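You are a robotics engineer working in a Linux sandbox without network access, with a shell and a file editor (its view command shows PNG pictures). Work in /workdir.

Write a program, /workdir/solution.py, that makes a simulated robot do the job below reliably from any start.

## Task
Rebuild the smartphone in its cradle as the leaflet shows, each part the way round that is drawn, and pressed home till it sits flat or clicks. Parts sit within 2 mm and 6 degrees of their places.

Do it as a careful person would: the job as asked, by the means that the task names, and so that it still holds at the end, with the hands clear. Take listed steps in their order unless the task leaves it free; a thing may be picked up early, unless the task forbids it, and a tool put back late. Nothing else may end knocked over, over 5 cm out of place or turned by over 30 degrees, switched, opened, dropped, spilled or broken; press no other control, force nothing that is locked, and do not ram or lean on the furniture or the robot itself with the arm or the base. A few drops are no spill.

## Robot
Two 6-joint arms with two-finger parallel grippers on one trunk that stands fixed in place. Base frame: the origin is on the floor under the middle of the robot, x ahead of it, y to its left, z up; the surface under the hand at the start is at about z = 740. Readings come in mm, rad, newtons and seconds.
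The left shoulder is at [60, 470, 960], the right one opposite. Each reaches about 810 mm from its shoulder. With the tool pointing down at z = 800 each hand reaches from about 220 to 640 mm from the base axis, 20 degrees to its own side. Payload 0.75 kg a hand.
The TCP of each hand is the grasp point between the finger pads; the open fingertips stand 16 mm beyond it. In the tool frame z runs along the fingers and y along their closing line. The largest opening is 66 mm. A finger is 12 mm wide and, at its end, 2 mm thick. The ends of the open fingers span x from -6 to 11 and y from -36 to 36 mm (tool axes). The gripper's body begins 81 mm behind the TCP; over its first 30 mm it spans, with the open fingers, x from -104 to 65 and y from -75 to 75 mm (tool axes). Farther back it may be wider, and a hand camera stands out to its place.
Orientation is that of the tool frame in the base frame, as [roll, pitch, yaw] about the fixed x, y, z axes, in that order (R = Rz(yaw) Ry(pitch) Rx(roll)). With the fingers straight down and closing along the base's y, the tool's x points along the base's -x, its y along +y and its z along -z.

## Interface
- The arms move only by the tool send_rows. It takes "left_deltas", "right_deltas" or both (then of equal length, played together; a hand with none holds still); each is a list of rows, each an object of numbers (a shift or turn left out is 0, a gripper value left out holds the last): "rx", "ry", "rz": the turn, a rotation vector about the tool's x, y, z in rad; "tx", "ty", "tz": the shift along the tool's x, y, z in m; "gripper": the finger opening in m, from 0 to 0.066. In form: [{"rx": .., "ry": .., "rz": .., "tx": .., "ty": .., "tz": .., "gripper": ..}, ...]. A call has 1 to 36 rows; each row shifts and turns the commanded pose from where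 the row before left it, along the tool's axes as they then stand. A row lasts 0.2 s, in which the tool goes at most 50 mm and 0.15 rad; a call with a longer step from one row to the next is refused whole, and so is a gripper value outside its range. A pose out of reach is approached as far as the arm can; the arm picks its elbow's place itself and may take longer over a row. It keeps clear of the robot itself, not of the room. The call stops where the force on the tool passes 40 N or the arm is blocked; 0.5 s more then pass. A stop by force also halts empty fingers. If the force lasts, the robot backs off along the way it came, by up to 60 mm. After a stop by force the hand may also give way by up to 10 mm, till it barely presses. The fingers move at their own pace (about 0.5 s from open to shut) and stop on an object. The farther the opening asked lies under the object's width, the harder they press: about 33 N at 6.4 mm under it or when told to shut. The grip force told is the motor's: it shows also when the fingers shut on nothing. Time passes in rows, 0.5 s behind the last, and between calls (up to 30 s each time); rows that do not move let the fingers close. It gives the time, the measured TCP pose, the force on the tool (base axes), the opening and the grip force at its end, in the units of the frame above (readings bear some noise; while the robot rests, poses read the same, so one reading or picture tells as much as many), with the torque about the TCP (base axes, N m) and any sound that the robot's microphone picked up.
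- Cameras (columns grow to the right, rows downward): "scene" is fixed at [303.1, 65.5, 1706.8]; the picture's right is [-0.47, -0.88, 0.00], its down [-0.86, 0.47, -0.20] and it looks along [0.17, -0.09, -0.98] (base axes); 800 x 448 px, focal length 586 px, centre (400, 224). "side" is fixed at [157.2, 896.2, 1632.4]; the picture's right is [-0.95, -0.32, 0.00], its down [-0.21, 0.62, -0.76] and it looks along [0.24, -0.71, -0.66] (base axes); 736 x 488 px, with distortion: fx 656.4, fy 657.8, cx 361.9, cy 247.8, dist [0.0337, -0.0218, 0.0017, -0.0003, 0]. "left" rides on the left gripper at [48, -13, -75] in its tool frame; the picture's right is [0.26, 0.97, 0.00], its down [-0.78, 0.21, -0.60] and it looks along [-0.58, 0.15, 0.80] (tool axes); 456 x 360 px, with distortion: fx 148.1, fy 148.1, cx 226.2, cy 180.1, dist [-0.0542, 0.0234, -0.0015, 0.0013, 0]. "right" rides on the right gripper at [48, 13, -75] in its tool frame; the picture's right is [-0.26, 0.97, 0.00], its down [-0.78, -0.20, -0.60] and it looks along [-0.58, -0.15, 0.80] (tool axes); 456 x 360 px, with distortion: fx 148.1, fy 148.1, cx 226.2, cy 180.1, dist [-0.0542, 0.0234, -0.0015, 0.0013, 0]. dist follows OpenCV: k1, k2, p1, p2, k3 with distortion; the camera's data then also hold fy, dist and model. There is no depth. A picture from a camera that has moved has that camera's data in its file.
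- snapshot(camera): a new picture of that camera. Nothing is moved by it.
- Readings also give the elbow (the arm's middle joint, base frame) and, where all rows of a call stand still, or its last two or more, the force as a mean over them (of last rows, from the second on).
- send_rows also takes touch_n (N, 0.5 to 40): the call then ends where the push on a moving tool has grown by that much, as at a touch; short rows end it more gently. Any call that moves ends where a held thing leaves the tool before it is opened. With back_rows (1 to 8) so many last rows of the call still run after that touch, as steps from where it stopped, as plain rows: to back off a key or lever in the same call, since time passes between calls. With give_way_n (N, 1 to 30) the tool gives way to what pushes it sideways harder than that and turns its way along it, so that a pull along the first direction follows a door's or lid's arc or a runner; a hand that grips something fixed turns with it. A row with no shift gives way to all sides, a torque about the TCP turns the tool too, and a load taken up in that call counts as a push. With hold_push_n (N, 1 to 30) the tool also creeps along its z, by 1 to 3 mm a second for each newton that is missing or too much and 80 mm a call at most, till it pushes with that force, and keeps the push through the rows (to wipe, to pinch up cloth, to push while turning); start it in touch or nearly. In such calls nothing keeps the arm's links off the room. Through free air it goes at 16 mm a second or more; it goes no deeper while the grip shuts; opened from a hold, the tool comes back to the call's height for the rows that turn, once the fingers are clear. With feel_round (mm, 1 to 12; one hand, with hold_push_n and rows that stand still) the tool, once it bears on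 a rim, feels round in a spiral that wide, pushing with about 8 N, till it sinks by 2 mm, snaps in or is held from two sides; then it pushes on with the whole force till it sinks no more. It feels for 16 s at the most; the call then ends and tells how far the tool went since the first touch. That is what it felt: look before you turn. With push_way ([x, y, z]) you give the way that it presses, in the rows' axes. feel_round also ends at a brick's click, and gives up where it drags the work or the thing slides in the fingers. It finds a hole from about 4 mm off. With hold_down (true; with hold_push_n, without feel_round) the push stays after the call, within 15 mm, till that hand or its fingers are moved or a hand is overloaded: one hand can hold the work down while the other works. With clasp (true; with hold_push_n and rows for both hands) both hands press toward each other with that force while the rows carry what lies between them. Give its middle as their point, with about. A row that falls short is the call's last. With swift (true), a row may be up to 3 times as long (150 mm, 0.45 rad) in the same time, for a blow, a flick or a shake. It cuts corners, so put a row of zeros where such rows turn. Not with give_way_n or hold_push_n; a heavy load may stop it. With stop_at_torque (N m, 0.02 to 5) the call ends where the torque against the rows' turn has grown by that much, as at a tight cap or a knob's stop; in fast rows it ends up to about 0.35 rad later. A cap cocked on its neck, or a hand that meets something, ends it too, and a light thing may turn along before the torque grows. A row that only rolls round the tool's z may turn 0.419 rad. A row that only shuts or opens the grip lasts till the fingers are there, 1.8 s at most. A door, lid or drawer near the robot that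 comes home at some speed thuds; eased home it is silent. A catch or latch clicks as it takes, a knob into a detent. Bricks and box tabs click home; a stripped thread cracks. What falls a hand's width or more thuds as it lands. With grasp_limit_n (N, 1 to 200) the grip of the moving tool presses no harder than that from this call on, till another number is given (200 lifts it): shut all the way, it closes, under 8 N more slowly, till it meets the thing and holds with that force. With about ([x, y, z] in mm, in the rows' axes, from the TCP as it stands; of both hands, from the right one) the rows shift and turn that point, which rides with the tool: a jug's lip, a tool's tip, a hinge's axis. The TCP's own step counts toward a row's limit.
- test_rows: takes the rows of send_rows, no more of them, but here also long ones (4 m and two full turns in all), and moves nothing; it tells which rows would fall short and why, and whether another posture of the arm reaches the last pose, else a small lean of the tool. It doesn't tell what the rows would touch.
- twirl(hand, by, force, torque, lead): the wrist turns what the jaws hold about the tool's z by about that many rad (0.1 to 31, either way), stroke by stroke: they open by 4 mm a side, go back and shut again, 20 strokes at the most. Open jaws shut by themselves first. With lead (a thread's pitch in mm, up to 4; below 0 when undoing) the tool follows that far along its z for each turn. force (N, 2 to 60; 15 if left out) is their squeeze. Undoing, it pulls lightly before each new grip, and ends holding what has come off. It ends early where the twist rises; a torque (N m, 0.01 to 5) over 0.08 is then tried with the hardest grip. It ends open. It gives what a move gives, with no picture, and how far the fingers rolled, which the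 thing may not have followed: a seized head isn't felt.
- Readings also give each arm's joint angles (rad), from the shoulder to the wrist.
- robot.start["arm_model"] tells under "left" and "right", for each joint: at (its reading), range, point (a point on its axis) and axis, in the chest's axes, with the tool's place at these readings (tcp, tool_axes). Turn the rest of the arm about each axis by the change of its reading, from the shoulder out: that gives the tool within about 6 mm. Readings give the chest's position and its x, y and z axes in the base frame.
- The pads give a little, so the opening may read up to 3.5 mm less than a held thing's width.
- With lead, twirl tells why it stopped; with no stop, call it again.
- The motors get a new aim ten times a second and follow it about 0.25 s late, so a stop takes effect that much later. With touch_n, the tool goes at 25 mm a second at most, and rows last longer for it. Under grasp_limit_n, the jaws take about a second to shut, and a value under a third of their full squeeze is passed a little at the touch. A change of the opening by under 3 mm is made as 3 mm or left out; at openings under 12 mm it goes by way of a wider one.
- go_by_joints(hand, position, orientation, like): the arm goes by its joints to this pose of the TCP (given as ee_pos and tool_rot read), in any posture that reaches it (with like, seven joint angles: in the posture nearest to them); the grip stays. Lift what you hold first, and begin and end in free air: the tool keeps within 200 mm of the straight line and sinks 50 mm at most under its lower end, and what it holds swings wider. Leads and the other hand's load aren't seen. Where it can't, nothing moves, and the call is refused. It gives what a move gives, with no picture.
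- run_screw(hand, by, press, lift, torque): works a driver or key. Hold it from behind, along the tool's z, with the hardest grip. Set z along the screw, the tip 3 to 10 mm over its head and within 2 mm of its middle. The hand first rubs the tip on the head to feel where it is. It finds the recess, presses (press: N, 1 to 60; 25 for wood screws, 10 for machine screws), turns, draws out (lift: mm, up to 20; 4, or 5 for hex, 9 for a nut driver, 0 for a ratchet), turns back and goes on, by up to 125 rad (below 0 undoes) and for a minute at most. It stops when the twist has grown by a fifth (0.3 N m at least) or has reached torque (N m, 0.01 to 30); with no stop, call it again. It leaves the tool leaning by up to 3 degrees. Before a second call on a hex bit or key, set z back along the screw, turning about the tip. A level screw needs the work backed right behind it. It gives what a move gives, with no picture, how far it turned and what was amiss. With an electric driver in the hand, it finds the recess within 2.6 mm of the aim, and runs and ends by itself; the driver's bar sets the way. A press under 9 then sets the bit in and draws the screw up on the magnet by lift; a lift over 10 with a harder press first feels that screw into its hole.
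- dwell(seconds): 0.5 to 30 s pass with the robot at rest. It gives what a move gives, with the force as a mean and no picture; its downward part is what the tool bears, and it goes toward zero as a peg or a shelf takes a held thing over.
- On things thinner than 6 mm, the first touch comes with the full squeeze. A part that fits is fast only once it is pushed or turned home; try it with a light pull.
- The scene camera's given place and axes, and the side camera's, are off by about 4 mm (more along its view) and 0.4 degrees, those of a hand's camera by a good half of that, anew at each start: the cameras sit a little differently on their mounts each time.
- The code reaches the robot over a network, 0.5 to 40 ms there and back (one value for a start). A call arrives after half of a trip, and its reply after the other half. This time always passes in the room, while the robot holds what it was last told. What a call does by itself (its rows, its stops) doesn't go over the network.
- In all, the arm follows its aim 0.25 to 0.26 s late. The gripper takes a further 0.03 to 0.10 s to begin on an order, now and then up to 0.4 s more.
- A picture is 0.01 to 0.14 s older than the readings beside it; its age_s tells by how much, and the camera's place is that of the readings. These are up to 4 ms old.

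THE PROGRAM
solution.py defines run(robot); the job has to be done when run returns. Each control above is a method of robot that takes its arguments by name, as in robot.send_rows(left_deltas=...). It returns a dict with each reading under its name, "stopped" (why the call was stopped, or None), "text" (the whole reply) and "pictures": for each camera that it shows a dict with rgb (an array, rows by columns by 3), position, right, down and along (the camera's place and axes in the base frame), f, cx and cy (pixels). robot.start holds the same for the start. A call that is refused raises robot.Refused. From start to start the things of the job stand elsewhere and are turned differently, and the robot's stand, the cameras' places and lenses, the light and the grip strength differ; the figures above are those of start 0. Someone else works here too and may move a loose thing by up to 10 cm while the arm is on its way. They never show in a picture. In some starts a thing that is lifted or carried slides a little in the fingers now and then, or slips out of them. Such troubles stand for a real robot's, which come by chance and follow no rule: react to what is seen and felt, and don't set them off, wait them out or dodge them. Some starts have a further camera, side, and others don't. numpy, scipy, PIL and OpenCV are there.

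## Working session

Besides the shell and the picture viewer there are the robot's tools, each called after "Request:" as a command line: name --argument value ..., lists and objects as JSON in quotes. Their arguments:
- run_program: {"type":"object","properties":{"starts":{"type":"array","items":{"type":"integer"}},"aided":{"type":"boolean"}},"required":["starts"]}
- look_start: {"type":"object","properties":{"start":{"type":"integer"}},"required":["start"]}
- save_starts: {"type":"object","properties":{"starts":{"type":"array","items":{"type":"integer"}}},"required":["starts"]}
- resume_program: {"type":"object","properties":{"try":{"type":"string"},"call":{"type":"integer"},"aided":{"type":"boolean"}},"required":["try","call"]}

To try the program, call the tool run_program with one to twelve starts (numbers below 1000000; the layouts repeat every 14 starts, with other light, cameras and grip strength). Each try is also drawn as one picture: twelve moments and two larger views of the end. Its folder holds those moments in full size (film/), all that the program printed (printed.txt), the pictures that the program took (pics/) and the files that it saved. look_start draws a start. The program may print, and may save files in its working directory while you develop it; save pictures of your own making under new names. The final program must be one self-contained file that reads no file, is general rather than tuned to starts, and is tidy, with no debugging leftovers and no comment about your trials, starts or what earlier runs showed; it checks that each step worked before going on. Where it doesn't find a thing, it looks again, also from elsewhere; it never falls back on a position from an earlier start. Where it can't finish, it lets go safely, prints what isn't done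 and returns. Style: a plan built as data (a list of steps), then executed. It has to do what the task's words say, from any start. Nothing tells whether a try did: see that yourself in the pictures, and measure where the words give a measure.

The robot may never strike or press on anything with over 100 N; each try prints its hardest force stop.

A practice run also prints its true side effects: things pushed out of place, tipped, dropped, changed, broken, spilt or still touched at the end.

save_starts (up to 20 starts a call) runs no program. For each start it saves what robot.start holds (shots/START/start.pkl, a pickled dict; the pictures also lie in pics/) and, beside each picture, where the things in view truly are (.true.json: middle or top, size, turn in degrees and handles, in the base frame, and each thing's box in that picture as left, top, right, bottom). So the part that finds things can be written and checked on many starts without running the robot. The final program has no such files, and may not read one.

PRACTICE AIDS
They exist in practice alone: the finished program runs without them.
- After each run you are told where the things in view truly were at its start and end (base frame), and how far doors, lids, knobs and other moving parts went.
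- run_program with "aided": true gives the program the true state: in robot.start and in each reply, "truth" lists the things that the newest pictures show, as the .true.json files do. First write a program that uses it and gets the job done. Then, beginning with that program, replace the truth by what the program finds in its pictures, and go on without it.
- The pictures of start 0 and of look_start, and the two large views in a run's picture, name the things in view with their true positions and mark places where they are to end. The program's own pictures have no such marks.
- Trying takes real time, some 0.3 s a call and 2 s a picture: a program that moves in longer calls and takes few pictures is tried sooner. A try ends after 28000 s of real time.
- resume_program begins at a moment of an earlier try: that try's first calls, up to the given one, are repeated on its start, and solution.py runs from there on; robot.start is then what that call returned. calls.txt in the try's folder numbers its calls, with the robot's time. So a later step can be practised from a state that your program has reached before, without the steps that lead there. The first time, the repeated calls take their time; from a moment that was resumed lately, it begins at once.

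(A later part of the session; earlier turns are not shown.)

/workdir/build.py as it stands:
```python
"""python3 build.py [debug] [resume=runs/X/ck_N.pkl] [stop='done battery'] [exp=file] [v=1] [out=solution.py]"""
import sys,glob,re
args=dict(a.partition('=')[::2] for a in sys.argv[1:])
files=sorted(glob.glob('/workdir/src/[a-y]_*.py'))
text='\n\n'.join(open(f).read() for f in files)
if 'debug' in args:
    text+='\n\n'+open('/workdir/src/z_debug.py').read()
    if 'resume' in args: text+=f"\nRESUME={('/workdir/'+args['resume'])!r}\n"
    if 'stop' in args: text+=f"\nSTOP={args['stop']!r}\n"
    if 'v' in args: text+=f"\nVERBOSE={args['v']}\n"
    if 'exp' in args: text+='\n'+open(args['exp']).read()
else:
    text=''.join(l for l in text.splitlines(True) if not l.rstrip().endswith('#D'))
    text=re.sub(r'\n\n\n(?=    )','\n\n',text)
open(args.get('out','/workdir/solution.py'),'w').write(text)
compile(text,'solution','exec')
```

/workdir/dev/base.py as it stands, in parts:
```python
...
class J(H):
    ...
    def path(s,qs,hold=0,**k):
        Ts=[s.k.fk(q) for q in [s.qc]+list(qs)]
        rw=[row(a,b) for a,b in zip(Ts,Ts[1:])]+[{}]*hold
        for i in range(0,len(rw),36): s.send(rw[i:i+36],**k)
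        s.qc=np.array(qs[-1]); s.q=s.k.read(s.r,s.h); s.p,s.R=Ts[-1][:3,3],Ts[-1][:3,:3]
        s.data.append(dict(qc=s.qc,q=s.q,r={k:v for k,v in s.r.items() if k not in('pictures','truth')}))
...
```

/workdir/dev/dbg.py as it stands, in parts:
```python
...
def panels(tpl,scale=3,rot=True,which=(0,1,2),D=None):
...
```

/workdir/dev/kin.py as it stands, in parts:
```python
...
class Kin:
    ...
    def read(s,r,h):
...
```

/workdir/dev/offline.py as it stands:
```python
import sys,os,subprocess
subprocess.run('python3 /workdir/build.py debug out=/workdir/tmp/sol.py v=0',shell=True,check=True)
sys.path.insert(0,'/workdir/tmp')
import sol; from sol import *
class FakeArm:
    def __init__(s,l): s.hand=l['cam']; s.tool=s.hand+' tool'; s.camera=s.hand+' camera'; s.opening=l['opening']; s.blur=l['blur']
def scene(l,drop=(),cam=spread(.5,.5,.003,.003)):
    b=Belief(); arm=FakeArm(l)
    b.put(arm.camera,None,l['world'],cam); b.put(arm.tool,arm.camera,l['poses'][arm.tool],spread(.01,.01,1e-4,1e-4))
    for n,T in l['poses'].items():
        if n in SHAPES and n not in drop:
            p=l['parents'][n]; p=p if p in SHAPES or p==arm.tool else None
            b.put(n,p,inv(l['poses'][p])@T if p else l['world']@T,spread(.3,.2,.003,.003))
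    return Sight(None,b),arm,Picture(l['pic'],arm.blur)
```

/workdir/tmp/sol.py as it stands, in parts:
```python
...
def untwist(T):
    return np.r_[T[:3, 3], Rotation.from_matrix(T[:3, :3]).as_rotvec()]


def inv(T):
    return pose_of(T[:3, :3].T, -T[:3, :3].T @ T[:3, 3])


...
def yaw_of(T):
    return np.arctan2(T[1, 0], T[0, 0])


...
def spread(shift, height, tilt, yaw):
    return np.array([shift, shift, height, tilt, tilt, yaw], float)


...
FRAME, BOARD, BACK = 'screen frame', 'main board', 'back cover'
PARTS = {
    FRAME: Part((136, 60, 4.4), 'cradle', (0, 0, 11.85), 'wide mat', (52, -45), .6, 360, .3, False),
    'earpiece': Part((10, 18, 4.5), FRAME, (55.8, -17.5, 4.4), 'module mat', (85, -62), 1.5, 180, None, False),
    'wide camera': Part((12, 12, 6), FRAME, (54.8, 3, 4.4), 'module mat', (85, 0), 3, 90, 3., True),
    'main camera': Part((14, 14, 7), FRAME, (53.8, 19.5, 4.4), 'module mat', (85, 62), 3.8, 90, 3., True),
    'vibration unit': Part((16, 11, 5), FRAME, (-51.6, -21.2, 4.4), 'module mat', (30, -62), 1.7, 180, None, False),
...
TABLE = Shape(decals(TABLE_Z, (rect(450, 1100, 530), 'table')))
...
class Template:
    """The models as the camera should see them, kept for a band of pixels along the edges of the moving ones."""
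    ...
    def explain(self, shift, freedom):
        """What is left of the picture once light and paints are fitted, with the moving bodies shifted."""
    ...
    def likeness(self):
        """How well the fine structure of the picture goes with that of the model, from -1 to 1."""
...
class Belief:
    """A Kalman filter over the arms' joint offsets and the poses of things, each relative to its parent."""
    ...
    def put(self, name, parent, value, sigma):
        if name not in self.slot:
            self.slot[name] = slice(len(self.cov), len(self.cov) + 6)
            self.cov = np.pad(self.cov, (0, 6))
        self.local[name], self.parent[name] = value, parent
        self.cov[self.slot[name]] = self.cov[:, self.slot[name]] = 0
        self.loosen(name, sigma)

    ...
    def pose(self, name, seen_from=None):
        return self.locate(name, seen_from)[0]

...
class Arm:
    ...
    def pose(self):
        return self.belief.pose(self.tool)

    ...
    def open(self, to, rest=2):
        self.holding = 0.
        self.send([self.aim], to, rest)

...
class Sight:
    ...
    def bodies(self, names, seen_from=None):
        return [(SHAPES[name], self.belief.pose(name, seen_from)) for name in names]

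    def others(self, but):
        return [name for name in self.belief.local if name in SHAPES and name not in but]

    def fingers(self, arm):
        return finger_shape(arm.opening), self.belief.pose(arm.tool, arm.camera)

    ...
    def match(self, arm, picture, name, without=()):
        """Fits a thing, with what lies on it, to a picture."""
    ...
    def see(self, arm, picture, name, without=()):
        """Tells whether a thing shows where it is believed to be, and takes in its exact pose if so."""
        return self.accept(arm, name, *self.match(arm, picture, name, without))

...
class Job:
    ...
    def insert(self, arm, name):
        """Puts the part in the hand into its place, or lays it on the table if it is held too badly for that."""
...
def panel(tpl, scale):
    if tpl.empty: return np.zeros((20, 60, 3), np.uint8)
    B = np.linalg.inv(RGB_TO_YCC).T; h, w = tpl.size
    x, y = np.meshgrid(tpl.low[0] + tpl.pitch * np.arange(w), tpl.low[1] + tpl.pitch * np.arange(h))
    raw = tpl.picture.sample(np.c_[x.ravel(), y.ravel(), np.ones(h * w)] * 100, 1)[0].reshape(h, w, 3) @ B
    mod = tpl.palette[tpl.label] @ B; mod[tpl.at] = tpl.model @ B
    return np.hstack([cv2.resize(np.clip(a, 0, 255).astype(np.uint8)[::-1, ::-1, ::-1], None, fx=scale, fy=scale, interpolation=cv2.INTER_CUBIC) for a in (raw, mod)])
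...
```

```bash
cd /workdir && awk '/held speaker cover/{p=1} p{print} /placed speaker cover/{exit}' runs/058_start55/trace.txt | grep -v 'picture' | cut -c1-200 | head -60; grep -h "HOVER" runs/05[68]_*/trace.txt | awk '{n=$2" "$3; k=($4=="lift")?$3:$4; print n, k}' | sort | uniq -c | awk '$NF>6' 
```

```text
CK 852 held speaker cover t=1416 truth [394.0, -212.0, 783.0] yaw -94.0 tilt 1 [782.0, 785.0]
   run t=1420.1 miss [-0.62  2.07  5.78] [ 1.44 -8.38 -8.25] F [ -7.6 -13.    2.2] sag [-3.  5.  7. 19.  1.  2.] q [ 1.01  1.12  0.72 -0.59  0.99 -1.85]
   see r cradle          like 0.95 sup 0.83 shift [0.71 0.77 0.53] [-12.   5.   4.] chi 4.2 blur 1.04
   see r screen frame    like 0.96 sup 0.82 shift [0.03 0.1  0.07] [ 3.  3. -0.] chi 2.8 blur 1.04
   see r speaker cover   like 0.95 sup 0.72 shift [-0.32 -0.04  0.44] [-73. -51. -22.] chi 1.7 blur 1.03
   OFFSET speaker cover [ -0.64  -3.32  17.09  38.9  -47.56 -20.24]
   run t=1422.6 miss [ 0.65 -0.95  0.2 ] [-3.17 -1.    5.83] F [ -8.3 -14.3   2. ] sag [-2.  4.  7. 16.  0.  8.] q [ 0.99  1.13  0.7  -0.51  0.97 -1.91]
   see r cradle          like 0.95 sup 0.83 shift [ 0.06  0.09 -0.36] [-1. -2. -1.] chi 2.2 blur 1.05
   see r screen frame    like 0.96 sup 0.83 shift [-0.06  0.08  0.02] [ 3.  1. -1.] chi 2.3 blur 1.05
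   see r speaker cover   like 0.95 sup 0.66 shift [-0.12  0.04  0.6 ] [-42.  20.  -5.] chi 1.0 blur 1.04
   OFFSET speaker cover [-0.77  0.76 13.02 30.17 22.1  -9.76]
   run t=1424.9 miss [-0.29 -0.28 -1.13] [-0.45 -2.3  -1.8 ] F [ -8.6 -13.3   2.3] sag [-2.  4.  7. 17. -1.  6.] q [ 0.99  1.08  0.81 -0.54  0.87 -1.86]
   run t=1426.6 miss [-2.24  0.06 -2.18] [-2.98  6.    5.87] F [ -9.6 -12.9   4.2] sag [-3.  4.  6. 16.  1.  8.] q [ 0.98  1.1   0.81 -0.55  0.86 -1.84]
   run t=1428.3 miss [-0.71 -0.37 -2.4 ] [-1.34  5.2  -4.94] F [ -8.  -12.6   3.8] sag [-3.  4.  5. 15.  4.  6.] q [ 0.99  1.09  0.82 -0.55  0.85 -1.85]
   run t=1430.0 miss [ 0.1  -0.66 -2.46] [-1.56  2.12 -2.03] F [ -7.9 -11.5   5. ] sag [-3.  4.  4. 15.  5.  5.] q [ 0.99  1.09  0.81 -0.55  0.86 -1.85]
   run t=1431.7 miss [-0.32 -0.88 -1.91] [-3.45 -1.17  7.66] F [ -9.6 -13.9   5.3] sag [-3.  3.  3. 13.  5.  7.] q [ 0.99  1.1   0.8  -0.55  0.87 -1.84]
   run t=1433.4 miss [ 0.19 -1.41 -2.11] [-7.33  2.26  0.03] F [ -7.6 -12.5   5.2] sag [-3.  3.  2. 11.  6.  7.] q [ 0.99  1.09  0.82 -0.55  0.85 -1.84]
   run t=1435.2 miss [-0.24 -1.6  -2.52] [-2.77  5.99 -3.23] F [-4.5 -8.   6.5] sag [-3.  2.  1. 10.  9.  5.] q [ 0.99  1.09  0.81 -0.55  0.86 -1.84]
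   run t=1436.9 miss [ 0.04 -1.39 -2.21] [2.8  1.48 2.44] F [ -8.4 -13.1   7.1] sag [-3.  1.  0. 11.  9.  6.] q [ 0.99  1.1   0.8  -0.55  0.87 -1.85]
   run t=1438.6 miss [-1.05  0.08 -2.11] [ 2.85  1.54 -0.48] F [ -5.9 -11.8   6.6] sag [-3.  1. -1. 12. 10.  5.] q [ 0.99  1.09  0.81 -0.55  0.86 -1.85]
   run t=1440.3 miss [-0.03 -1.02 -1.95] [-1.3   1.75 -3.24] F [ -7.  -12.1   7.3] sag [-3.  1. -2. 11. 12.  4.] q [ 0.99  1.09  0.81 -0.55  0.86 -1.84]
   run t=1442.0 miss [ 0.67 -2.1  -2.33] [-4.46  4.02 -6.4 ] F [ -7.5 -10.2   7.9] sag [-3.  0. -2. 10. 14.  0.] q [ 0.99  1.09  0.82 -0.55  0.85 -1.84]
   run t=1443.8 miss [ 0.25 -1.73 -2.2 ] [-4.43  3.71 -0.51] F [ -8.3 -11.8   8.3] sag [-3. -1. -3.  8. 16. -1.] q [ 0.99  1.09  0.81 -0.55  0.86 -1.84]
   run t=1445.5 miss [-1.71 -0.32 -2.26] [1.52 3.43 1.26] F [ -6.1 -10.3   7.8] sag [-3. -1. -4.  9. 18. -0.] q [ 0.99  1.1   0.8  -0.55  0.87 -1.85]
   run t=1447.2 miss [-1.78  1.56 -0.91] [-1.55 -3.43  4.55] F [ -7.  -10.1   6.9] sag [-4. -0. -5.  9. 16.  1.] q [ 0.98  1.09  0.81 -0.54  0.86 -1.85]
   run t=1448.9 miss [-0.68  1.33  3.02] [ 5.84 -7.15  6.34] F [ -7.  -12.4   6.7] sag [-4.  0. -3. 11. 14.  3.] q [ 0.98  1.1   0.8  -0.54  0.87 -1.85]
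   run t=1450.7 miss [0.43 0.21 2.74] [ 0.01 -6.68  2.54] F [-6.8 -9.7  5.2] sag [-4.  0. -3. 11. 12.  4.] q [ 0.99  1.1   0.81 -0.54  0.86 -1.85]
   run t=1452.4 miss [1.07 0.66 2.95] [ 2.14 -1.4   1.63] F [ -7.4 -12.9   6.3] sag [-4.  0. -1. 11. 11.  5.] q [ 0.99  1.09  0.82 -0.55  0.85 -1.83]
  HOVER speaker cover 15 lift 1.0 [-1.07 -0.73  2.38] [68.  1. -2.]
   room 10
   run t=1462.9 miss [-0.06  0.42  0.97] [ 2.69 -4.38 -1.94] F [-2.5  5.2  2.1] sag [-0. -2.  1. -9.  4.  3.] q [-0.98  0.83  1.25  0.75  0.81  1.82]
   see l cradle          like 0.93 sup 0.77 shift [ 0.5  -0.05  0.14] [3. 6. 5.] chi 2.8 blur 0.62
   see l screen frame    like 0.94 sup 0.78 shift [ 0.12 -0.09 -0.11] [0. 1. 3.] chi 1.7 blur 0.62
   see l speaker cover   like 0.91 sup 0.53 shift [-0.34  0.54  0.12] [ 22.  14. -56.] chi 1.1 blur 0.62
   run t=1465.8 miss [-1.47 -1.63  0.14] [-7.47 -0.49 -7.2 ] F [-3.9  9.   1.6] sag [ -1.  -4.   2. -17.   7.  -2.] q [-1.1   0.75  1.4   0.81  0.84  1.65]
   see l cradle          like 0.92 sup 0.75 shift [-0.56 -0.36  0.42] [ 4. -2. -1.] chi 2.5 blur 0.61
   see l screen frame    like 0.93 sup 0.75 shift [ 0.1  -0.06 -0.08] [-0.  0.  1.] chi 0.9 blur 0.61
   see l speaker cover   like 0.94 sup 0.70 shift [-0.14 -0.05  0.87] [-39.  32.  -6.] chi 1.6 blur 0.60
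   run t=1468.4 miss [ 0.65  0.86 -1.59] [ 6.14 -6.4   0.26] F [-4.1  6.3  2.3] sag [ -1.  -4.   1. -11.   1.  -0.] q [-0.96  0.6   1.69  0.9   0.64  1.63]
   see l cradle          like 0.94 sup 0.78 shift [-0.02  0.57  0.27] [-2.  6. -1.] chi 3.1 blur 0.61
   see l screen frame    like 0.95 sup 0.77 shift [ 0.04 -0.12  0.07] [-1.  2.  2.] chi 2.2 blur 0.62
   see l speaker cover   like 0.94 sup 0.73 shift [ 0.15  0.13 -0.22] [-2. -1. -0.] chi 1.2 blur 0.64
  INSPECT speaker cover 3 [ -0.4    0.64   0.69 -16.31  45.   -61.7 ] misfit [2.11 1.57]
CK 882 placed speaker cover t=1468 truth [488.0, 45.0, 770.0] yaw -93.0 tilt 1 [769.0, 771.0]
      1 back cover 10
      1 back cover 11
      1 back cover 7
      2 back cover 8
      1 board cover 7
      1 card reader 8
      1 chip shield 7
      1 main camera 11
      1 main camera 13
      1 speaker cover 10
      1 speaker cover 12
      2 speaker cover 15
      1 speaker cover 9
```

```bash
cd /workdir && sed -n '585,596p' runs/058_start53/calls.txt | cut -c1-150; cat > tmp/x2.py <<'EOF'
import cv2, numpy as np
def run(robot):
    for cam in ('right', 'scene', 'side', 'left'):
        try:
            r = robot.snapshot(camera=cam)
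            cv2.imwrite(f'v_{cam}.png', r['pictures'][cam]['rgb'][..., ::-1])
            if cam == 'right': print([(t['name'], t['centre'], t['tilt'], t['foot_top_z']) for t in r['truth'] if 'speaker c' in t['name']], r['right_wrist_force'], r['right_ee_pos'])
        except robot.Refused as e: print(cam, e)
EOF
cp tmp/x2.py solution.py
```

```text
585 956.3 s send_rows
586 958.0 s send_rows
587 959.7 s send_rows
588 961.4 s send_rows
589 963.2 s send_rows
590 964.9 s send_rows
591 966.6 s send_rows
592 968.3 s send_rows
593 970.1 s send_rows
594 971.8 s send_rows
595 973.5 s send_rows
596 974.9 s send_rows
```

Request:
resume_program --try "058_start53" --call 590 --aided true

```text
start 53: the program crashed; ended at 965 s after 1 calls; force stops 0; side effects: sp motor is still touched; sp speaker cover is still touched; picture: runs/060_start53/film.png
truly, at the start (base frame, mm): screen frame middle [532.0, 211.0, 756.0], turned -79.0 degrees; earpiece middle [618.0, -236.0, 755.0], turned -80.0 degrees; loudspeaker middle [542.0, -124.0, 756.0], turned -80.0 degrees; vibration unit middle [564.0, -246.0, 756.0], turned -80.0 degrees; main board middle [398.0, 186.0, 755.0], turned -79.0 degrees; flat battery pack middle [381.0, 274.0, 756.0], turned -79.0 degrees; main camera middle [596.0, -114.0, 756.0], turned -80.0 degrees; wide camera middle [607.0, -175.0, 756.0], turned -80.0 degrees; charging socket block middle [553.0, -185.0, 756.0], turned -80.0 degrees; chip shield middle [493.0, -161.0, 754.0], turned -80.0 degrees; card reader middle [505.0, -229.0, 754.0], turned -80.0 degrees; board cover middle [435.0, -161.0, 754.0], turned -80.0 degrees; speaker cover middle [451.0, -249.0, 754.0], turned -80.0 degrees; back cover middle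 [471.0, 386.0, 748.0], turned 11.0 degrees; module mat middle [523.0, -191.0, 746.0], turned -80.0 degrees; wide plug middle [355.0, -458.0, 744.0], turned -90.0 degrees
truly, at the end (base frame, mm): screen frame middle [540.0, 46.0, 761.0], turned -90.0 degrees; earpiece middle [596.0, 28.0, 764.0], turned -90.0 degrees; loudspeaker middle [489.0, 61.0, 765.0], turned -90.0 degrees; vibration unit middle [489.0, 24.0, 765.0], turned -90.0 degrees; main board middle [572.0, 46.0, 764.0], turned -90.0 degrees; flat battery pack middle [529.0, 45.0, 765.0], turned -90.0 degrees; main camera middle [594.0, 65.0, 766.0], turned -88.0 degrees; wide camera middle [595.0, 49.0, 765.0], turned -90.0 degrees; charging socket block middle [489.0, 40.0, 765.0], turned -88.0 degrees; chip shield middle [572.0, 57.0, 766.0], turned -92.0 degrees; card reader middle [572.0, 32.0, 766.0], turned -89.0 degrees; board cover middle [435.0, -161.0, 754.0], turned -80.0 degrees; speaker cover middle [487.0, 46.0, 777.0], turned -90.0 degrees; back cover middle [471.0, 386.0, 748.0], turned 11.0 degrees; wide parts mat middle [473.0, 246.0, 746.0], turned -79.0 degrees; module mat middle [523.0, -191.0, 746.0], turned -80.0 degrees
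Traceback (most recent call last):
  File "solution.py", line 7, in run
    if cam == 'right': print([(t['name'], t['centre'], t['tilt'], t['foot_top_z']) for t in r['truth'] if 'speaker c' in t['name']], r['right_wrist_force'], r['right_ee_pos'])
                                                                                                                                     ~^^^^^^^^^^^^^^^^^^^^^
KeyError: 'right_wrist_force'
```

```bash
cd /workdir && ls runs/060_start53 runs/060_start53/film runs/060_start53/pics | head -40; python3 -c "
import cv2
a=cv2.imread('runs/060_start53/v_right.png'); print(a.shape)
cv2.imwrite('tmp/v.png', cv2.resize(a[100:280,110:340],None,fx=4,fy=4,interpolation=cv2.INTER_CUBIC))"
```

```text
runs/060_start53:
calls.txt
film
film.png
pics
printed.txt
solution.py
v_right.png

runs/060_start53/film:
00_934s.png
01_934s.png
02_934s.png
03_934s.png
04_934s.png
05_934s.png
06_965s.png
07_965s.png
08_965s.png
09_965s.png
10_965s.png
11_965s.png

runs/060_start53/pics:
649_right.json
649_right.png
(360, 456, 3)
```

View /workdir/tmp/v.png

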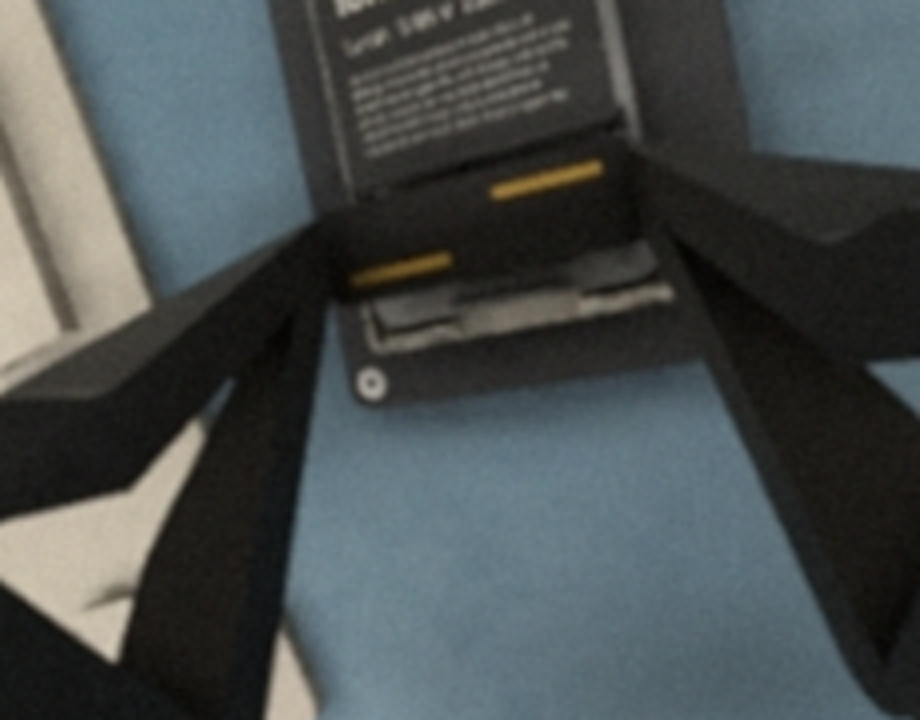

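```bash
cd /workdir && cat tmp/bite.py; python3 tmp/bite.py 058 | tail -30; awk '/LEG speaker cover/{p=1} p{print} /held speaker cover/{exit}' runs/058_start53/trace.txt | grep 'see\|pict' | cut -c1-200;  awk '/held speaker cover/{p=1} p{print} /HOVER/{if(p)exit}' runs/058_start53/trace.txt | grep 'see\|pict' | cut -c1-200
```

```text
import sys; sys.path.insert(0,'/workdir/dev')
from offline import *
import glob,collections
by=collections.defaultdict(list)
for f in sorted(sum((glob.glob(f'runs/{p}_*/log.pkl') for p in sys.argv[1:]),[])):
    L=pickle.load(open(f,'rb')); src={}; cnt=collections.Counter()
    for i,l in enumerate(L):
        for n,p in l['parents'].items():
            if n not in PARTS: continue
            if p and p.endswith('tool'):
                cnt[n]+=1
                if cnt[n]==1 and i+1<len(L):
                    before=inv(l['poses'][n])@l['poses'][p]
                    m=L[i+1]
                    if m['parents'][n]==p:
                        G=inv(m['poses'][n])@m['poses'][p]
                        low=lambda G:min(apply(G,[TIP+(x,0,0) for x in (-5,5)])[:,2])
                        by[n,'stand' if src.get(n) and 'mat' in src[n] else 'phone' if src.get(n) else 'table'].append((low(before),low(G)))
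            else: cnt[n]=0; src[n]=p
for k in sorted(by):
    a=np.array(by[k]); print(k,len(a),'bite',PARTS[k[0]].bite,'believed %.2f+-%.2f'%(a[:,0].mean(),a[:,0].std()),'measured %.2f+-%.2f'%(a[:,1].mean(),a[:,1].std()),'range',np.array([a[:,1].min(),a[:,1].max()]))
('back cover', 'phone') 1 bite 4.0 believed 4.56+-0.00 measured 4.14+-0.00 range [4.14 4.14]
('back cover', 'table') 10 bite 4.0 believed 4.55+-0.37 measured 4.35+-1.44 range [2.41 7.87]
('battery', 'stand') 6 bite 1.2 believed 1.62+-0.32 measured 0.57+-0.83 range [-1.01  1.58]
('battery', 'table') 6 bite 1.2 believed 2.17+-0.40 measured 1.95+-0.29 range [1.45 2.36]
('board cover', 'stand') 5 bite -1.3 believed -0.37+-0.47 measured -0.51+-0.58 range [-1.27  0.07]
('board cover', 'table') 6 bite -1.3 believed 0.88+-0.30 measured 0.90+-0.32 range [0.27 1.26]
('card reader', 'stand') 3 bite 0.3 believed 0.50+-0.33 measured 0.42+-0.34 range [0.15 0.9 ]
('card reader', 'table') 8 bite 0.3 believed 1.21+-0.36 measured 1.42+-0.41 range [0.81 2.14]
('charging socket', 'stand') 10 bite 2.3 believed 2.69+-0.56 measured 2.85+-0.49 range [2.13 3.6 ]
('chip shield', 'stand') 4 bite 0.3 believed 0.79+-0.26 measured 0.94+-0.29 range [0.64 1.34]
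('chip shield', 'table') 7 bite 0.3 believed 0.91+-0.37 measured 0.87+-0.32 range [0.35 1.42]
('earpiece', 'stand') 3 bite 1.5 believed 1.55+-0.22 measured 1.58+-0.22 range [1.31 1.85]
('earpiece', 'table') 8 bite 1.5 believed 2.18+-0.71 measured 2.39+-0.77 range [1.3  3.92]
('loudspeaker', 'stand') 10 bite 1.7 believed 2.45+-0.42 measured 1.96+-0.63 range [0.69 3.16]
('loudspeaker', 'table') 2 bite 1.7 believed 2.20+-0.09 measured 3.11+-0.27 range [2.84 3.39]
('main board', 'stand') 8 bite 0.4 believed 0.73+-0.36 measured 0.58+-0.89 range [-0.79  1.8 ]
('main board', 'table') 2 bite 0.4 believed 1.00+-0.52 measured 1.23+-0.38 range [0.85 1.61]
('main camera', 'stand') 3 bite 3.8 believed 4.17+-0.83 measured 4.25+-0.68 range [3.3  4.84]
('main camera', 'table') 8 bite 3.8 believed 4.65+-0.43 measured 4.79+-0.33 range [4.16 5.19]
('screen frame', 'stand') 8 bite 0.6 believed 1.14+-0.44 measured 0.88+-0.33 range [0.45 1.51]
('screen frame', 'table') 2 bite 0.6 believed 0.98+-0.13 measured 0.78+-0.09 range [0.68 0.87]
('speaker cover', 'phone') 1 bite -1.3 believed -0.92+-0.00 measured -0.01+-0.00 range [-0.01 -0.01]
('speaker cover', 'stand') 10 bite -1.3 believed -1.08+-0.30 measured -1.68+-0.44 range [-2.5  -0.93]
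('vibration unit', 'stand') 10 bite 1.7 believed 2.19+-0.39 measured 2.27+-0.36 range [1.77 2.76]
('vibration unit', 'table') 2 bite 1.7 believed 2.28+-0.20 measured 2.39+-0.21 range [2.18 2.6 ]
('wide camera', 'stand') 3 bite 3 believed 3.35+-0.76 measured 3.28+-0.71 range [2.52 4.23]
('wide camera', 'table') 8 bite 3 believed 3.59+-0.50 measured 3.89+-0.60 range [3.17 5.18]
  picture 141 t=916.7
   see r module mat      like 0.92 sup 0.66 shift [-0.63 -0.44 -1.28] [15.  6.  2.] chi 4.4 blur 0.93
   see r speaker cover   like 0.98 sup 0.90 shift [0.4  0.57 0.27] [-0.  1.  3.] chi 1.8 blur 0.88
  picture 142 t=920.6
   see r module mat      like 0.90 sup 0.66 shift [-0.03 -0.55 -0.55] [ 1.  4. -2.] chi 2.4 blur 0.89
   see r speaker cover   like 0.95 sup 0.84 shift [-0.05  0.07  0.15] [-1.  0. -1.] chi 0.9 blur 0.86
  picture 143 t=939.5
   see r cradle          like 0.95 sup 0.83 shift [0.65 0.82 0.38] [-6.  5.  2.] chi 3.2 blur 0.90
   see r screen frame    like 0.95 sup 0.82 shift [0.03 0.05 0.02] [ 1.  1. -0.] chi 1.1 blur 0.91
   see r speaker cover   like 0.96 sup 0.71 shift [ 0.28 -0.2   1.29] [-70. -49.  -2.] chi 2.0 blur 0.91
  picture 144 t=941.8
   see r cradle          like 0.95 sup 0.82 shift [ 0.03  0.19 -0.08] [-2.  1.  1.] chi 1.2 blur 0.94
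   see r screen frame    like 0.95 sup 0.81 shift [0.01 0.06 0.01] [ 1.  1. -0.] chi 1.2 blur 0.94
   see r speaker cover   like 0.97 sup 0.69 shift [-0.13 -0.04  0.66] [-40.   4.  -6.] chi 1.0 blur 0.94
```

```bash
cd /workdir && cat > tmp/hold.py <<'EOF'
import sys; sys.path.insert(0,'/workdir/dev')
from offline import *
import glob,collections
by=collections.defaultdict(list)
for f in sorted(sum((glob.glob(f'runs/{p}_*/log.pkl') for p in sys.argv[1:]),[])):
    L=pickle.load(open(f,'rb')); src={}; cnt=collections.Counter()
    for i,l in enumerate(L):
        for n,p in l['parents'].items():
            if n not in PARTS: continue
            if p and p.endswith('tool'):
                cnt[n]+=1
                if cnt[n]==1 and i+2<len(L):
                    before=inv(l['poses'][n])@l['poses'][p]
                    m=L[i+2]
                    if m['parents'][n]==p:
                        G=inv(m['poses'][n])@m['poses'][p]
                        d=untwist(before@inv(G))
                        across='W' if abs(before[1,1])>.7 else 'L'
                        by[n,p[0],across,'stand' if src.get(n) and 'mat' in src[n] else 'phone' if src.get(n) else 'table'].append(d*(1,1,1,1e3,1e3,1e3))
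            else: cnt[n]=0; src[n]=p
for k in sorted(by):
    a=np.array(by[k])
    if len(a)>2: print(*k,len(a),'mean',a.mean(0)[:3].round(1),a.mean(0)[3:].round(),'sd',a.std(0)[:3].round(1),a.std(0)[3:].round())
EOF
python3 tmp/hold.py 056 058 055
```

```text
battery l W stand 10 mean [0.1 0.1 1. ] [ 11. -23.  -1.] sd [0.3 0.1 0.7] [17. 13.  3.]
battery l W table 5 mean [0.4 0.1 0.1] [ 18. -22.  -2.] sd [0.4 0.  0.3] [8. 9. 2.]
battery r W table 3 mean [0.3 0.1 0.2] [  4. -17.  -3.] sd [0.7 0.  0.1] [7. 4. 2.]
earpiece l W table 13 mean [-0.2 -0.1 -0.2] [ 5.  6. -4.] sd [0.3 0.1 0.2] [5. 8. 9.]
earpiece r W stand 4 mean [ 0.6  0.5 -0. ] [ 5. -2. 10.] sd [0.6 0.4 0.3] [ 4. 14.  4.]
loudspeaker l W table 3 mean [ 0.1  0.2 -1. ] [ 67. -30. -10.] sd [0.1 0.  0.6] [ 6.  9. 11.]
loudspeaker r L stand 13 mean [0.1 0.5 0.7] [ 62. -34.  -6.] sd [0.1 0.4 0.3] [14. 24.  8.]
loudspeaker r W stand 4 mean [ 0.6 -0.   0.8] [-44. -17.   1.] sd [0.3 0.1 0.2] [13.  9. 12.]
main board l W stand 13 mean [-0.   0.1  0.7] [-0.  0. -2.] sd [0.5 0.1 0.6] [30. 20.  4.]
main board r W table 4 mean [-0.2  0.2 -0.8] [-11.  32.  -3.] sd [0.2 0.1 0.4] [15. 11.  4.]
vibration unit l W table 3 mean [-0.1 -0.1 -0.2] [ 2.  1. 20.] sd [0.2 0.1 0. ] [ 1.  3. 10.]
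vibration unit r W stand 17 mean [ 0.3  0.3 -0.3] [ -3. -12.  45.] sd [0.3 0.1 0.2] [ 5. 11. 30.]
```

```bash
cd /workdir && cat > tmp/hold2.py <<'EOF'
import sys; sys.path.insert(0,'/workdir/dev')
from offline import *
import glob,collections,re
by=collections.defaultdict(list)
for f in sorted(sum((glob.glob(f'runs/{p}_*/trace.txt') for p in sys.argv[1:]),[])):
    d=f[:-9]
    for m in re.finditer(r'CK (\d+) held (.*?) t=\d+ truth \[(.*?)\] yaw (\S+) tilt (\S+)',open(f).read()):
        s=pickle.load(open(f'{d}ck_{m[1]}.pkl','rb')); b=Belief(); vars(b).update(s['belief']); n=m[2]
        T=b.pose(n); c=b.pose('cradle'); G=inv(b.local[n])
        dy=(float(m[4])+90-np.degrees(yaw_of(T)-yaw_of(c))+90)%180-90
        if n==BACK: dy=(dy+45)%90-45
        by[n,b.parent[n][0],'W' if abs(G[1,1])>.7 else 'L','table' if T[2,3]<772 else 'stand'].append((dy,float(m[5]),np.degrees(np.arccos(T[2,2]))))
for k in sorted(by):
    a=np.array(by[k])
    if len(a)>2: print(*k,len(a),'yaw true-believed %.1f+-%.1f'%(a[:,0].mean(),a[:,0].std()),'tilt true %.1f+-%.1f believed %.1f'%(a[:,1].mean(),a[:,1].std(),a[:,2].mean()))
EOF
python3 tmp/hold2.py 056 058 055
```

```text
back cover l W stand 10 yaw true-believed 0.0+-0.6 tilt true 2.7+-2.4 believed 3.0
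back cover l W table 11 yaw true-believed -0.1+-0.4 tilt true 1.6+-1.8 believed 2.1
back cover r W table 5 yaw true-believed 0.1+-0.2 tilt true 0.2+-0.4 believed 0.3
battery l L stand 3 yaw true-believed 0.4+-0.2 tilt true 0.7+-0.5 believed 0.5
battery l W stand 14 yaw true-believed -0.1+-0.3 tilt true 0.6+-0.7 believed 0.9
battery l W table 5 yaw true-believed -0.0+-0.3 tilt true 0.2+-0.4 believed 0.4
battery r W table 4 yaw true-believed -0.0+-0.4 tilt true 0.5+-0.5 believed 0.4
board cover l W stand 6 yaw true-believed -0.1+-0.6 tilt true 2.0+-2.0 believed 1.0
board cover l W table 9 yaw true-believed -0.1+-0.3 tilt true 0.0+-0.0 believed 0.4
board cover r W stand 13 yaw true-believed -0.2+-0.3 tilt true 3.3+-2.1 believed 0.4
card reader l W table 14 yaw true-believed -0.3+-0.3 tilt true 0.4+-0.5 believed 0.4
card reader r W stand 18 yaw true-believed -0.2+-0.4 tilt true 4.9+-2.3 believed 0.4
charging socket r L stand 13 yaw true-believed -0.3+-0.6 tilt true 0.5+-0.5 believed 0.3
charging socket r W stand 5 yaw true-believed 0.1+-0.3 tilt true 0.4+-0.5 believed 0.3
chip shield l L stand 3 yaw true-believed 0.1+-0.2 tilt true 1.3+-1.2 believed 0.7
chip shield l W table 10 yaw true-believed -0.1+-0.7 tilt true 1.3+-0.6 believed 0.4
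chip shield r W stand 13 yaw true-believed -0.1+-0.4 tilt true 5.5+-3.8 believed 0.3
earpiece l W table 13 yaw true-believed -0.2+-0.4 tilt true 0.2+-0.4 believed 0.3
earpiece r W stand 18 yaw true-believed -0.0+-0.3 tilt true 1.5+-0.8 believed 0.3
loudspeaker l W table 3 yaw true-believed -0.5+-0.5 tilt true 0.3+-0.5 believed 0.4
loudspeaker r L stand 13 yaw true-believed -0.4+-0.5 tilt true 1.1+-2.9 believed 0.3
loudspeaker r W stand 5 yaw true-believed 0.1+-0.2 tilt true 0.2+-0.4 believed 0.3
main board l W stand 16 yaw true-believed -0.1+-0.4 tilt true 2.6+-1.2 believed 0.6
main board r W table 3 yaw true-believed 0.1+-0.2 tilt true 0.3+-0.5 believed 0.3
main camera l W table 14 yaw true-believed -0.2+-0.4 tilt true 0.3+-0.5 believed 0.4
main camera r W stand 18 yaw true-believed -0.4+-0.6 tilt true 0.4+-0.5 believed 0.4
screen frame l W stand 18 yaw true-believed -0.2+-0.3 tilt true 0.4+-0.5 believed 0.4
screen frame r W table 4 yaw true-believed -0.1+-0.2 tilt true 2.0+-2.9 believed 1.9
speaker cover l W table 3 yaw true-believed -0.0+-0.1 tilt true 0.0+-0.0 believed 1.8
speaker cover r W stand 17 yaw true-believed -0.3+-0.6 tilt true 1.8+-0.9 believed 0.5
vibration unit l W table 3 yaw true-believed -0.2+-0.2 tilt true 0.0+-0.0 believed 0.3
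vibration unit r W stand 17 yaw true-believed -0.3+-0.3 tilt true 0.8+-1.3 believed 0.4
wide camera l W table 14 yaw true-believed -0.8+-0.8 tilt true 0.3+-0.5 believed 0.6
wide camera r W stand 18 yaw true-believed -0.3+-0.6 tilt true 0.6+-0.6 believed 0.4
```

```bash
cd /workdir && cat src/c_match.py | sed -n 95,245p; cat dev/offline.py
```

```text
    def __init__(self, picture, moving, still, step):
        self.picture, self.step, self.empty = picture, step, True
        self.pitch = pitch = step / picture.focal[0]
        corners = np.vstack([apply(T, shape.corners) for shape, T in moving])
        seen = corners[:, :2] / np.maximum(corners[:, 2:], 5)
        self.low = low = np.maximum(seen.min(0) - 6 * pitch, -picture.centre / picture.focal)
        high = np.minimum(seen.max(0) + 6 * pitch, (picture.size - picture.centre) / picture.focal)
        width, height = np.ceil((high - low) / pitch).astype(int)
        self.size = height, width
        if min(self.size) < 8:
            return
        fine, blur = (3, picture.blur) if step == 1 else (2, .8)
        face, near, drawn = raster(moving + still, *(low - pitch * (fine - 1) / (2 * fine)), pitch / fine, width * fine, height * fine)
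        drawn = [(UNKNOWN if step == 1 and paint.startswith(SHADOWY) else paint, body) for paint, body in drawn]
        paints = [UNKNOWN] + sorted({paint for paint, _ in drawn} - {UNKNOWN})
        label = np.array([paints.index(paint) for paint, _ in drawn], np.uint8)[face]
        mine = np.array([0 <= body < len(moving) for _, body in drawn])[face]

        def pooled(mask):
            return cv2.resize(mask.view(np.uint8) * 255, (width, height), interpolation=cv2.INTER_AREA) > 0

        square, reach = np.ones((3, 3), np.uint8), int(1.5 + 1.5 * blur)
        own = cv2.dilate(near * mine, square)
        edges = pooled((cv2.dilate(label, square) != cv2.erode(label, square)) & (own > 0))
        known = ~grow(pooled((label == 0) | ~mine & (own > 0) & (near > own * 1.012)), reach)
        known[[0, 1, -2, -1]] = known[:, [0, 1, -2, -1]] = False
        band = grow(edges, reach + 2) & known
        self.at, self.core = np.nonzero(band), grow(edges, reach)[band]
        if self.core.sum() < 20:
            return
        self.empty, count = False, len(self.core)
        own, mine = (layer[fine // 2::fine, fine // 2::fine] for layer in (own, mine))
        self.label, self.palette = label[fine // 2::fine, fine // 2::fine], np.array([colour_of(p) for p in paints])  #D
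        self.mine = mine[band]
        nearness = np.where(mine, cv2.dilate(own, square), cv2.dilate(own, np.ones((2 * reach + 5,) * 2, np.uint8)))[band]
        self.points = np.c_[low[0] + pitch * self.at[1], low[1] + pitch * self.at[0], np.ones(count)] / np.maximum(nearness, 1e-4)[:, None]
        slot = np.full(self.size, -1)
        slot[band] = np.arange(count)
        beside = (slot[self.at[0] + dy, self.at[1] + dx] for dy, dx in ((0, 1), (0, -1), (1, 0), (-1, 0)))
        self.beside = [np.where(other < 0, slot[band], other) for other in beside]
        shares, colours = [], []
        self.kept = []  #D
        for number, box in enumerate(ndimage.find_objects(label), 1):
            if box is None:
                continue
            y, x = (slice(max(b.start // fine - reach - 2, 0), min(b.stop // fine + reach + 3, n)) for b, n in zip(box, self.size))
            rows = slot[y, x]
            if rows.max() >= 0:
                patch = (label[y.start * fine:y.stop * fine, x.start * fine:x.stop * fine] == number).astype(np.float32)
                patch = smooth(cv2.resize(patch, rows.shape[::-1], interpolation=cv2.INTER_AREA), blur)
                shares.append(np.zeros((2, count), np.float32))
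                shares[-1][:, rows[rows >= 0]] = patch[rows >= 0], (smooth(patch, .9) if step == 1 else patch)[rows >= 0]
                colours.append(colour_of(paints[number]))
                self.kept.append(paints[number])  #D
        self.bright_share, self.hue_share = np.stack(shares, 2)
        self.colours = self.nominal = np.array(colours)
        self.trust = np.ones(count, np.float32)

    def painted(self, colours):
        return np.hstack([self.bright_share @ colours[:, :1], self.hue_share @ colours[:, 1:]])

    def gradients(self, values):
        east, west, south, north = (values[other] for other in self.beside)
        return (east - west) / 2, (south - north) / 2, east + west + south + north - 4 * values

    def around(self, values, sigma):
        sheet = np.zeros(self.size + values.shape[1:], np.float32)
        sheet[self.at] = values
        box = (int(2.4 * sigma) | 1,) * 2
        return (smooth(sheet, sigma) if sigma < 2 else cv2.blur(cv2.blur(sheet, box), box))[self.at]

    def explain(self, shift, freedom):
        """What is left of the picture once light and paints are fitted, with the moving bodies shifted."""
        image, self.inside = self.picture.sample(apply(shift, self.points), self.step)
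        weight = self.inside * (self.trust + .02)
        sums = self.around(np.c_[weight * image[:, 0], weight * (self.bright_share @ self.colours[:, 0])], 5) + 1e-2
        shade = sums[:, 0] / sums[:, 1]
        level = (weight @ image[:, 0] + 1) / (weight @ (self.bright_share @ self.nominal[:, 0]) + 1)
        image /= (np.clip(shade * (weight.sum() + 1e-6) / (weight @ shade + 1e-6), .3, 3) * level)[:, None]
        if freedom:
            ridge, fitted = 1.5 / freedom, []
            for share, channels in ((self.bright_share, slice(0, 1)), (self.hue_share, slice(1, 3))):
                weighted = (share * weight[:, None]).T
                fitted.append(np.linalg.solve(weighted @ share + ridge * np.eye(len(weighted)),
                                              weighted @ image[:, channels] + ridge * self.nominal[:, channels]))
            self.colours = np.hstack(fitted).astype(np.float32)
        self.image, self.model = image, self.painted(self.colours)
        return image - self.model

    def normal_equations(self, shift, anchor, freedom, scale):
        """Least squares for a further shift, counted in the axes of anchor."""
        rest = self.explain(shift, freedom)
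        gx, gy, bend = self.gradients(self.model)
        slope = (gx * gx + gy * gy).sum(1)
        use = self.core & self.inside & (slope > 12)
        bend = bend[:, 0] * use
        self.softer = float((self.trust * bend) @ rest[:, 0] / ((self.trust * bend) @ bend + 1e3))
        rest[:, 0] -= self.softer * bend
        local = self.around(np.c_[(rest * rest).sum(1), slope], .8)
        self.trust = (1 / (1 + local[:, 0] / (3 * scale ** 2 + .5 * local[:, 1]))).astype(np.float32)
        points, weight, gx, gy, rest = self.points[use], self.trust[use] / (1 + slope[use] / 2500), gx[use], gy[use], rest[use]
        flows = []
        for axis in (0, 1):
            way = np.zeros_like(points)
            way[:, axis], way[:, 2] = 1, -points[:, axis] / points[:, 2]
            way /= self.pitch * points[:, 2:]
            flows.append(np.hstack([way @ anchor[:3, :3], np.cross(points - anchor[:3, 3], way) @ anchor[:3, :3]]))
        U, V = flows
        self.last = use, weight, U, V, gx, gy, rest  #D
        xx, xy, yy = ((weight * (a * b).sum(1))[:, None] for a, b in ((gx, gx), (gx, gy), (gy, gy)))
        noise = 8 * max(weight @ (rest * rest).sum(1) / (weight.sum() + 1e-6), 30)
        return ((U.T @ (xx * U + xy * V) + V.T @ (xy * U + yy * V)) / noise,
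                -(U.T @ (weight * (gx * rest).sum(1)) + V.T @ (weight * (gy * rest).sum(1))) / noise)

    def likeness(self):
        """How well the fine structure of the picture goes with that of the model, from -1 to 1."""
        if self.empty:
            return 0.
        inside = self.inside[:, None].astype(np.float32)
        weight = self.around(inside[:, 0], 2.5)[:, None] + 1e-3
        a, b = ((layer - self.around(layer * inside, 2.5) / weight) * inside * self.core[:, None] * HUE_WEIGHTS
                for layer in (self.image, self.painted(.2 * self.nominal + .8 * self.colours)))
        return float((a * b).sum() / np.sqrt((a * a).sum() * (b * b).sum() + 1e-6))

    def support(self):
        """The share of the model's edges that the picture shows too, in the colours they should have."""
        if self.empty:
            return 0.
        seen, drawn = (np.hstack(self.gradients(layer * HUE_WEIGHTS)[:2]) for layer in (self.image, self.painted(self.nominal)))
        power = (drawn * drawn).sum(1)
        weight = self.core * self.inside * power / (power + 60)
        return float(weight @ (2 * (seen * drawn).sum(1) / ((seen * seen).sum(1) + power + 1e-3)) / (weight.sum() + 5))


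def align(picture, moving, still, anchor, prior, steps):
    """Shifts the moving bodies, as one, till they match the picture; all poses are in the camera's axes.

    Returns the shift in the axes of anchor, the information that the picture gives on it, and the last template."""
    stiffness, shift, information = np.linalg.inv(prior), np.eye(4), np.zeros((6, 6))
    for step in steps:
        now, further = anchor @ shift, np.eye(4)
        template = Template(picture, [(shape, now @ inv(anchor) @ T) for shape, T in moving], still, step)
        for i in range(0 if template.empty else 9):
            freedom, scale = (1 if i else .05, 8) if step == 1 else (.03 * (i > 2), 16)
            information, pull = template.normal_equations(now @ further @ inv(now), now, freedom, scale)
            change = np.linalg.solve(information + stiffness, pull - stiffness @ untwist(shift @ further))
            further = further @ twist(change)
            if i > 1 and change @ information @ change < .1:
                break
        shift = shift @ further
    return untwist(shift), information, template
import sys,os,subprocess
subprocess.run('python3 /workdir/build.py debug out=/workdir/tmp/sol.py v=0',shell=True,check=True)
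sys.path.insert(0,'/workdir/tmp')
import sol; from sol import *
class FakeArm:
    def __init__(s,l): s.hand=l['cam']; s.tool=s.hand+' tool'; s.camera=s.hand+' camera'; s.opening=l['opening']; s.blur=l['blur']
def scene(l,drop=(),cam=spread(.5,.5,.003,.003)):
    b=Belief(); arm=FakeArm(l)
    b.put(arm.camera,None,l['world'],cam); b.put(arm.tool,arm.camera,l['poses'][arm.tool],spread(.01,.01,1e-4,1e-4))
    for n,T in l['poses'].items():
        if n in SHAPES and n not in drop:
            p=l['parents'][n]; p=p if p in SHAPES or p==arm.tool else None
            b.put(n,p,inv(l['poses'][p])@T if p else l['world']@T,spread(.3,.2,.003,.003))
    return Sight(None,b),arm,Picture(l['pic'],arm.blur)
```

```bash
cd /workdir && cat > tmp/hold3.py <<'EOF'
import sys; sys.path.insert(0,'/workdir/dev')
from offline import *
import glob,dbg
name=sys.argv[1]; hand=sys.argv[2]; panels=[]
for f in sorted(sum((glob.glob(f'runs/{p}_*/log.pkl') for p in sys.argv[3:]),[])):
    L=pickle.load(open(f,'rb')); k=0
    for i,l in enumerate(L):
        if l['parents'].get(name)==hand+' tool':
            k+=1
            if k==1: first=inv(l['poses'][hand+' tool'])@l['poses'][name]
            if k==2:
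                s,arm,pic=scene(l); b=s.belief
                s.see(arm,pic,'cradle',[name])
                b.put(name,arm.tool,first,spread(1,1,.05,.05))
                t0=Template(pic,s.bodies([name],arm.camera),s.bodies(s.others([name]),arm.camera)+[(TABLE,b.pose(None,arm.camera)),s.fingers(arm)],1); t0.explain(np.eye(4),1)
                tpl,(J,prior,shift,info)=s.match(arm,pic,name)
                print(f[5:16],'shift',shift[:3].round(1),(shift[3:]*1e3).round(),'sigma',(np.sqrt(np.diag(np.linalg.inv(info+1e-3*np.linalg.inv(prior))))*(1,1,1,1e3,1e3,1e3)).round(1),'like %.2f %.2f'%(t0.likeness(),tpl.likeness()))
                if len(panels)<4: panels.append(np.vstack([cv2.resize(panel(t,8),(640,320)) for t in (t0,tpl)]))
                break
cv2.imwrite('tmp/v.png',np.vstack([np.hstack(panels[:2]),np.hstack(panels[2:4])]))
EOF
python3 tmp/hold3.py 'vibration unit' right 058
```

```text
058_start45 shift [ 0.2  0.  -0.2] [-4. -4. 32.] sigma [  2.4   2.3   3.1 398.1 472.3  81.8] like 0.88 0.89
058_start47 shift [ 0.2  0.1 -0.1] [ 1. -7. 53.] sigma [  2.3   2.1   3.  350.2 434.7  65.1] like 0.89 0.88
058_start52 shift [ 0.3  0.1 -0.1] [-3. -3. 37.] sigma [  3.3   2.7   4.3 460.5 658.7 120.3] like 0.85 0.87
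058_start53 shift [ 0.5  0.3 -0.1] [-2.  2. 25.] sigma [  2.3   2.4   2.6 415.8 444.3  69.2] like 0.82 0.89
058_start54 shift [ 0.3  0.3 -0.1] [-6. -5. 49.] sigma [  2.3   2.1   2.8 362.  460.3  82.7] like 0.89 0.91
058_start55 shift [ 0.4  0.2 -0.3] [-3.  1. 23.] sigma [  2.1   1.9   2.7 336.8 411.6  73.5] like 0.86 0.89
058_start56 shift [0.7 0.3 0.1] [-5.  2. 35.] sigma [  2.8   2.6   3.5 471.1 557.9 102.4] like 0.73 0.87
058_start57 shift [ 0.4  0.1 -0.3] [ -2. -10.  58.] sigma [  1.6   1.5   2.4 256.3 314.1  58.4] like 0.91 0.93
058_start58 shift [-0.7  0.1 -0.4] [ -3. -18.  33.] sigma [  1.8   1.8   2.3 308.9 363.7  56.1] like 0.83 0.90
058_start59 shift [ 0.   0.2 -0.3] [-2. -6. 24.] sigma [  2.1   2.4   2.7 401.6 405.   61.3] like 0.90 0.90
```

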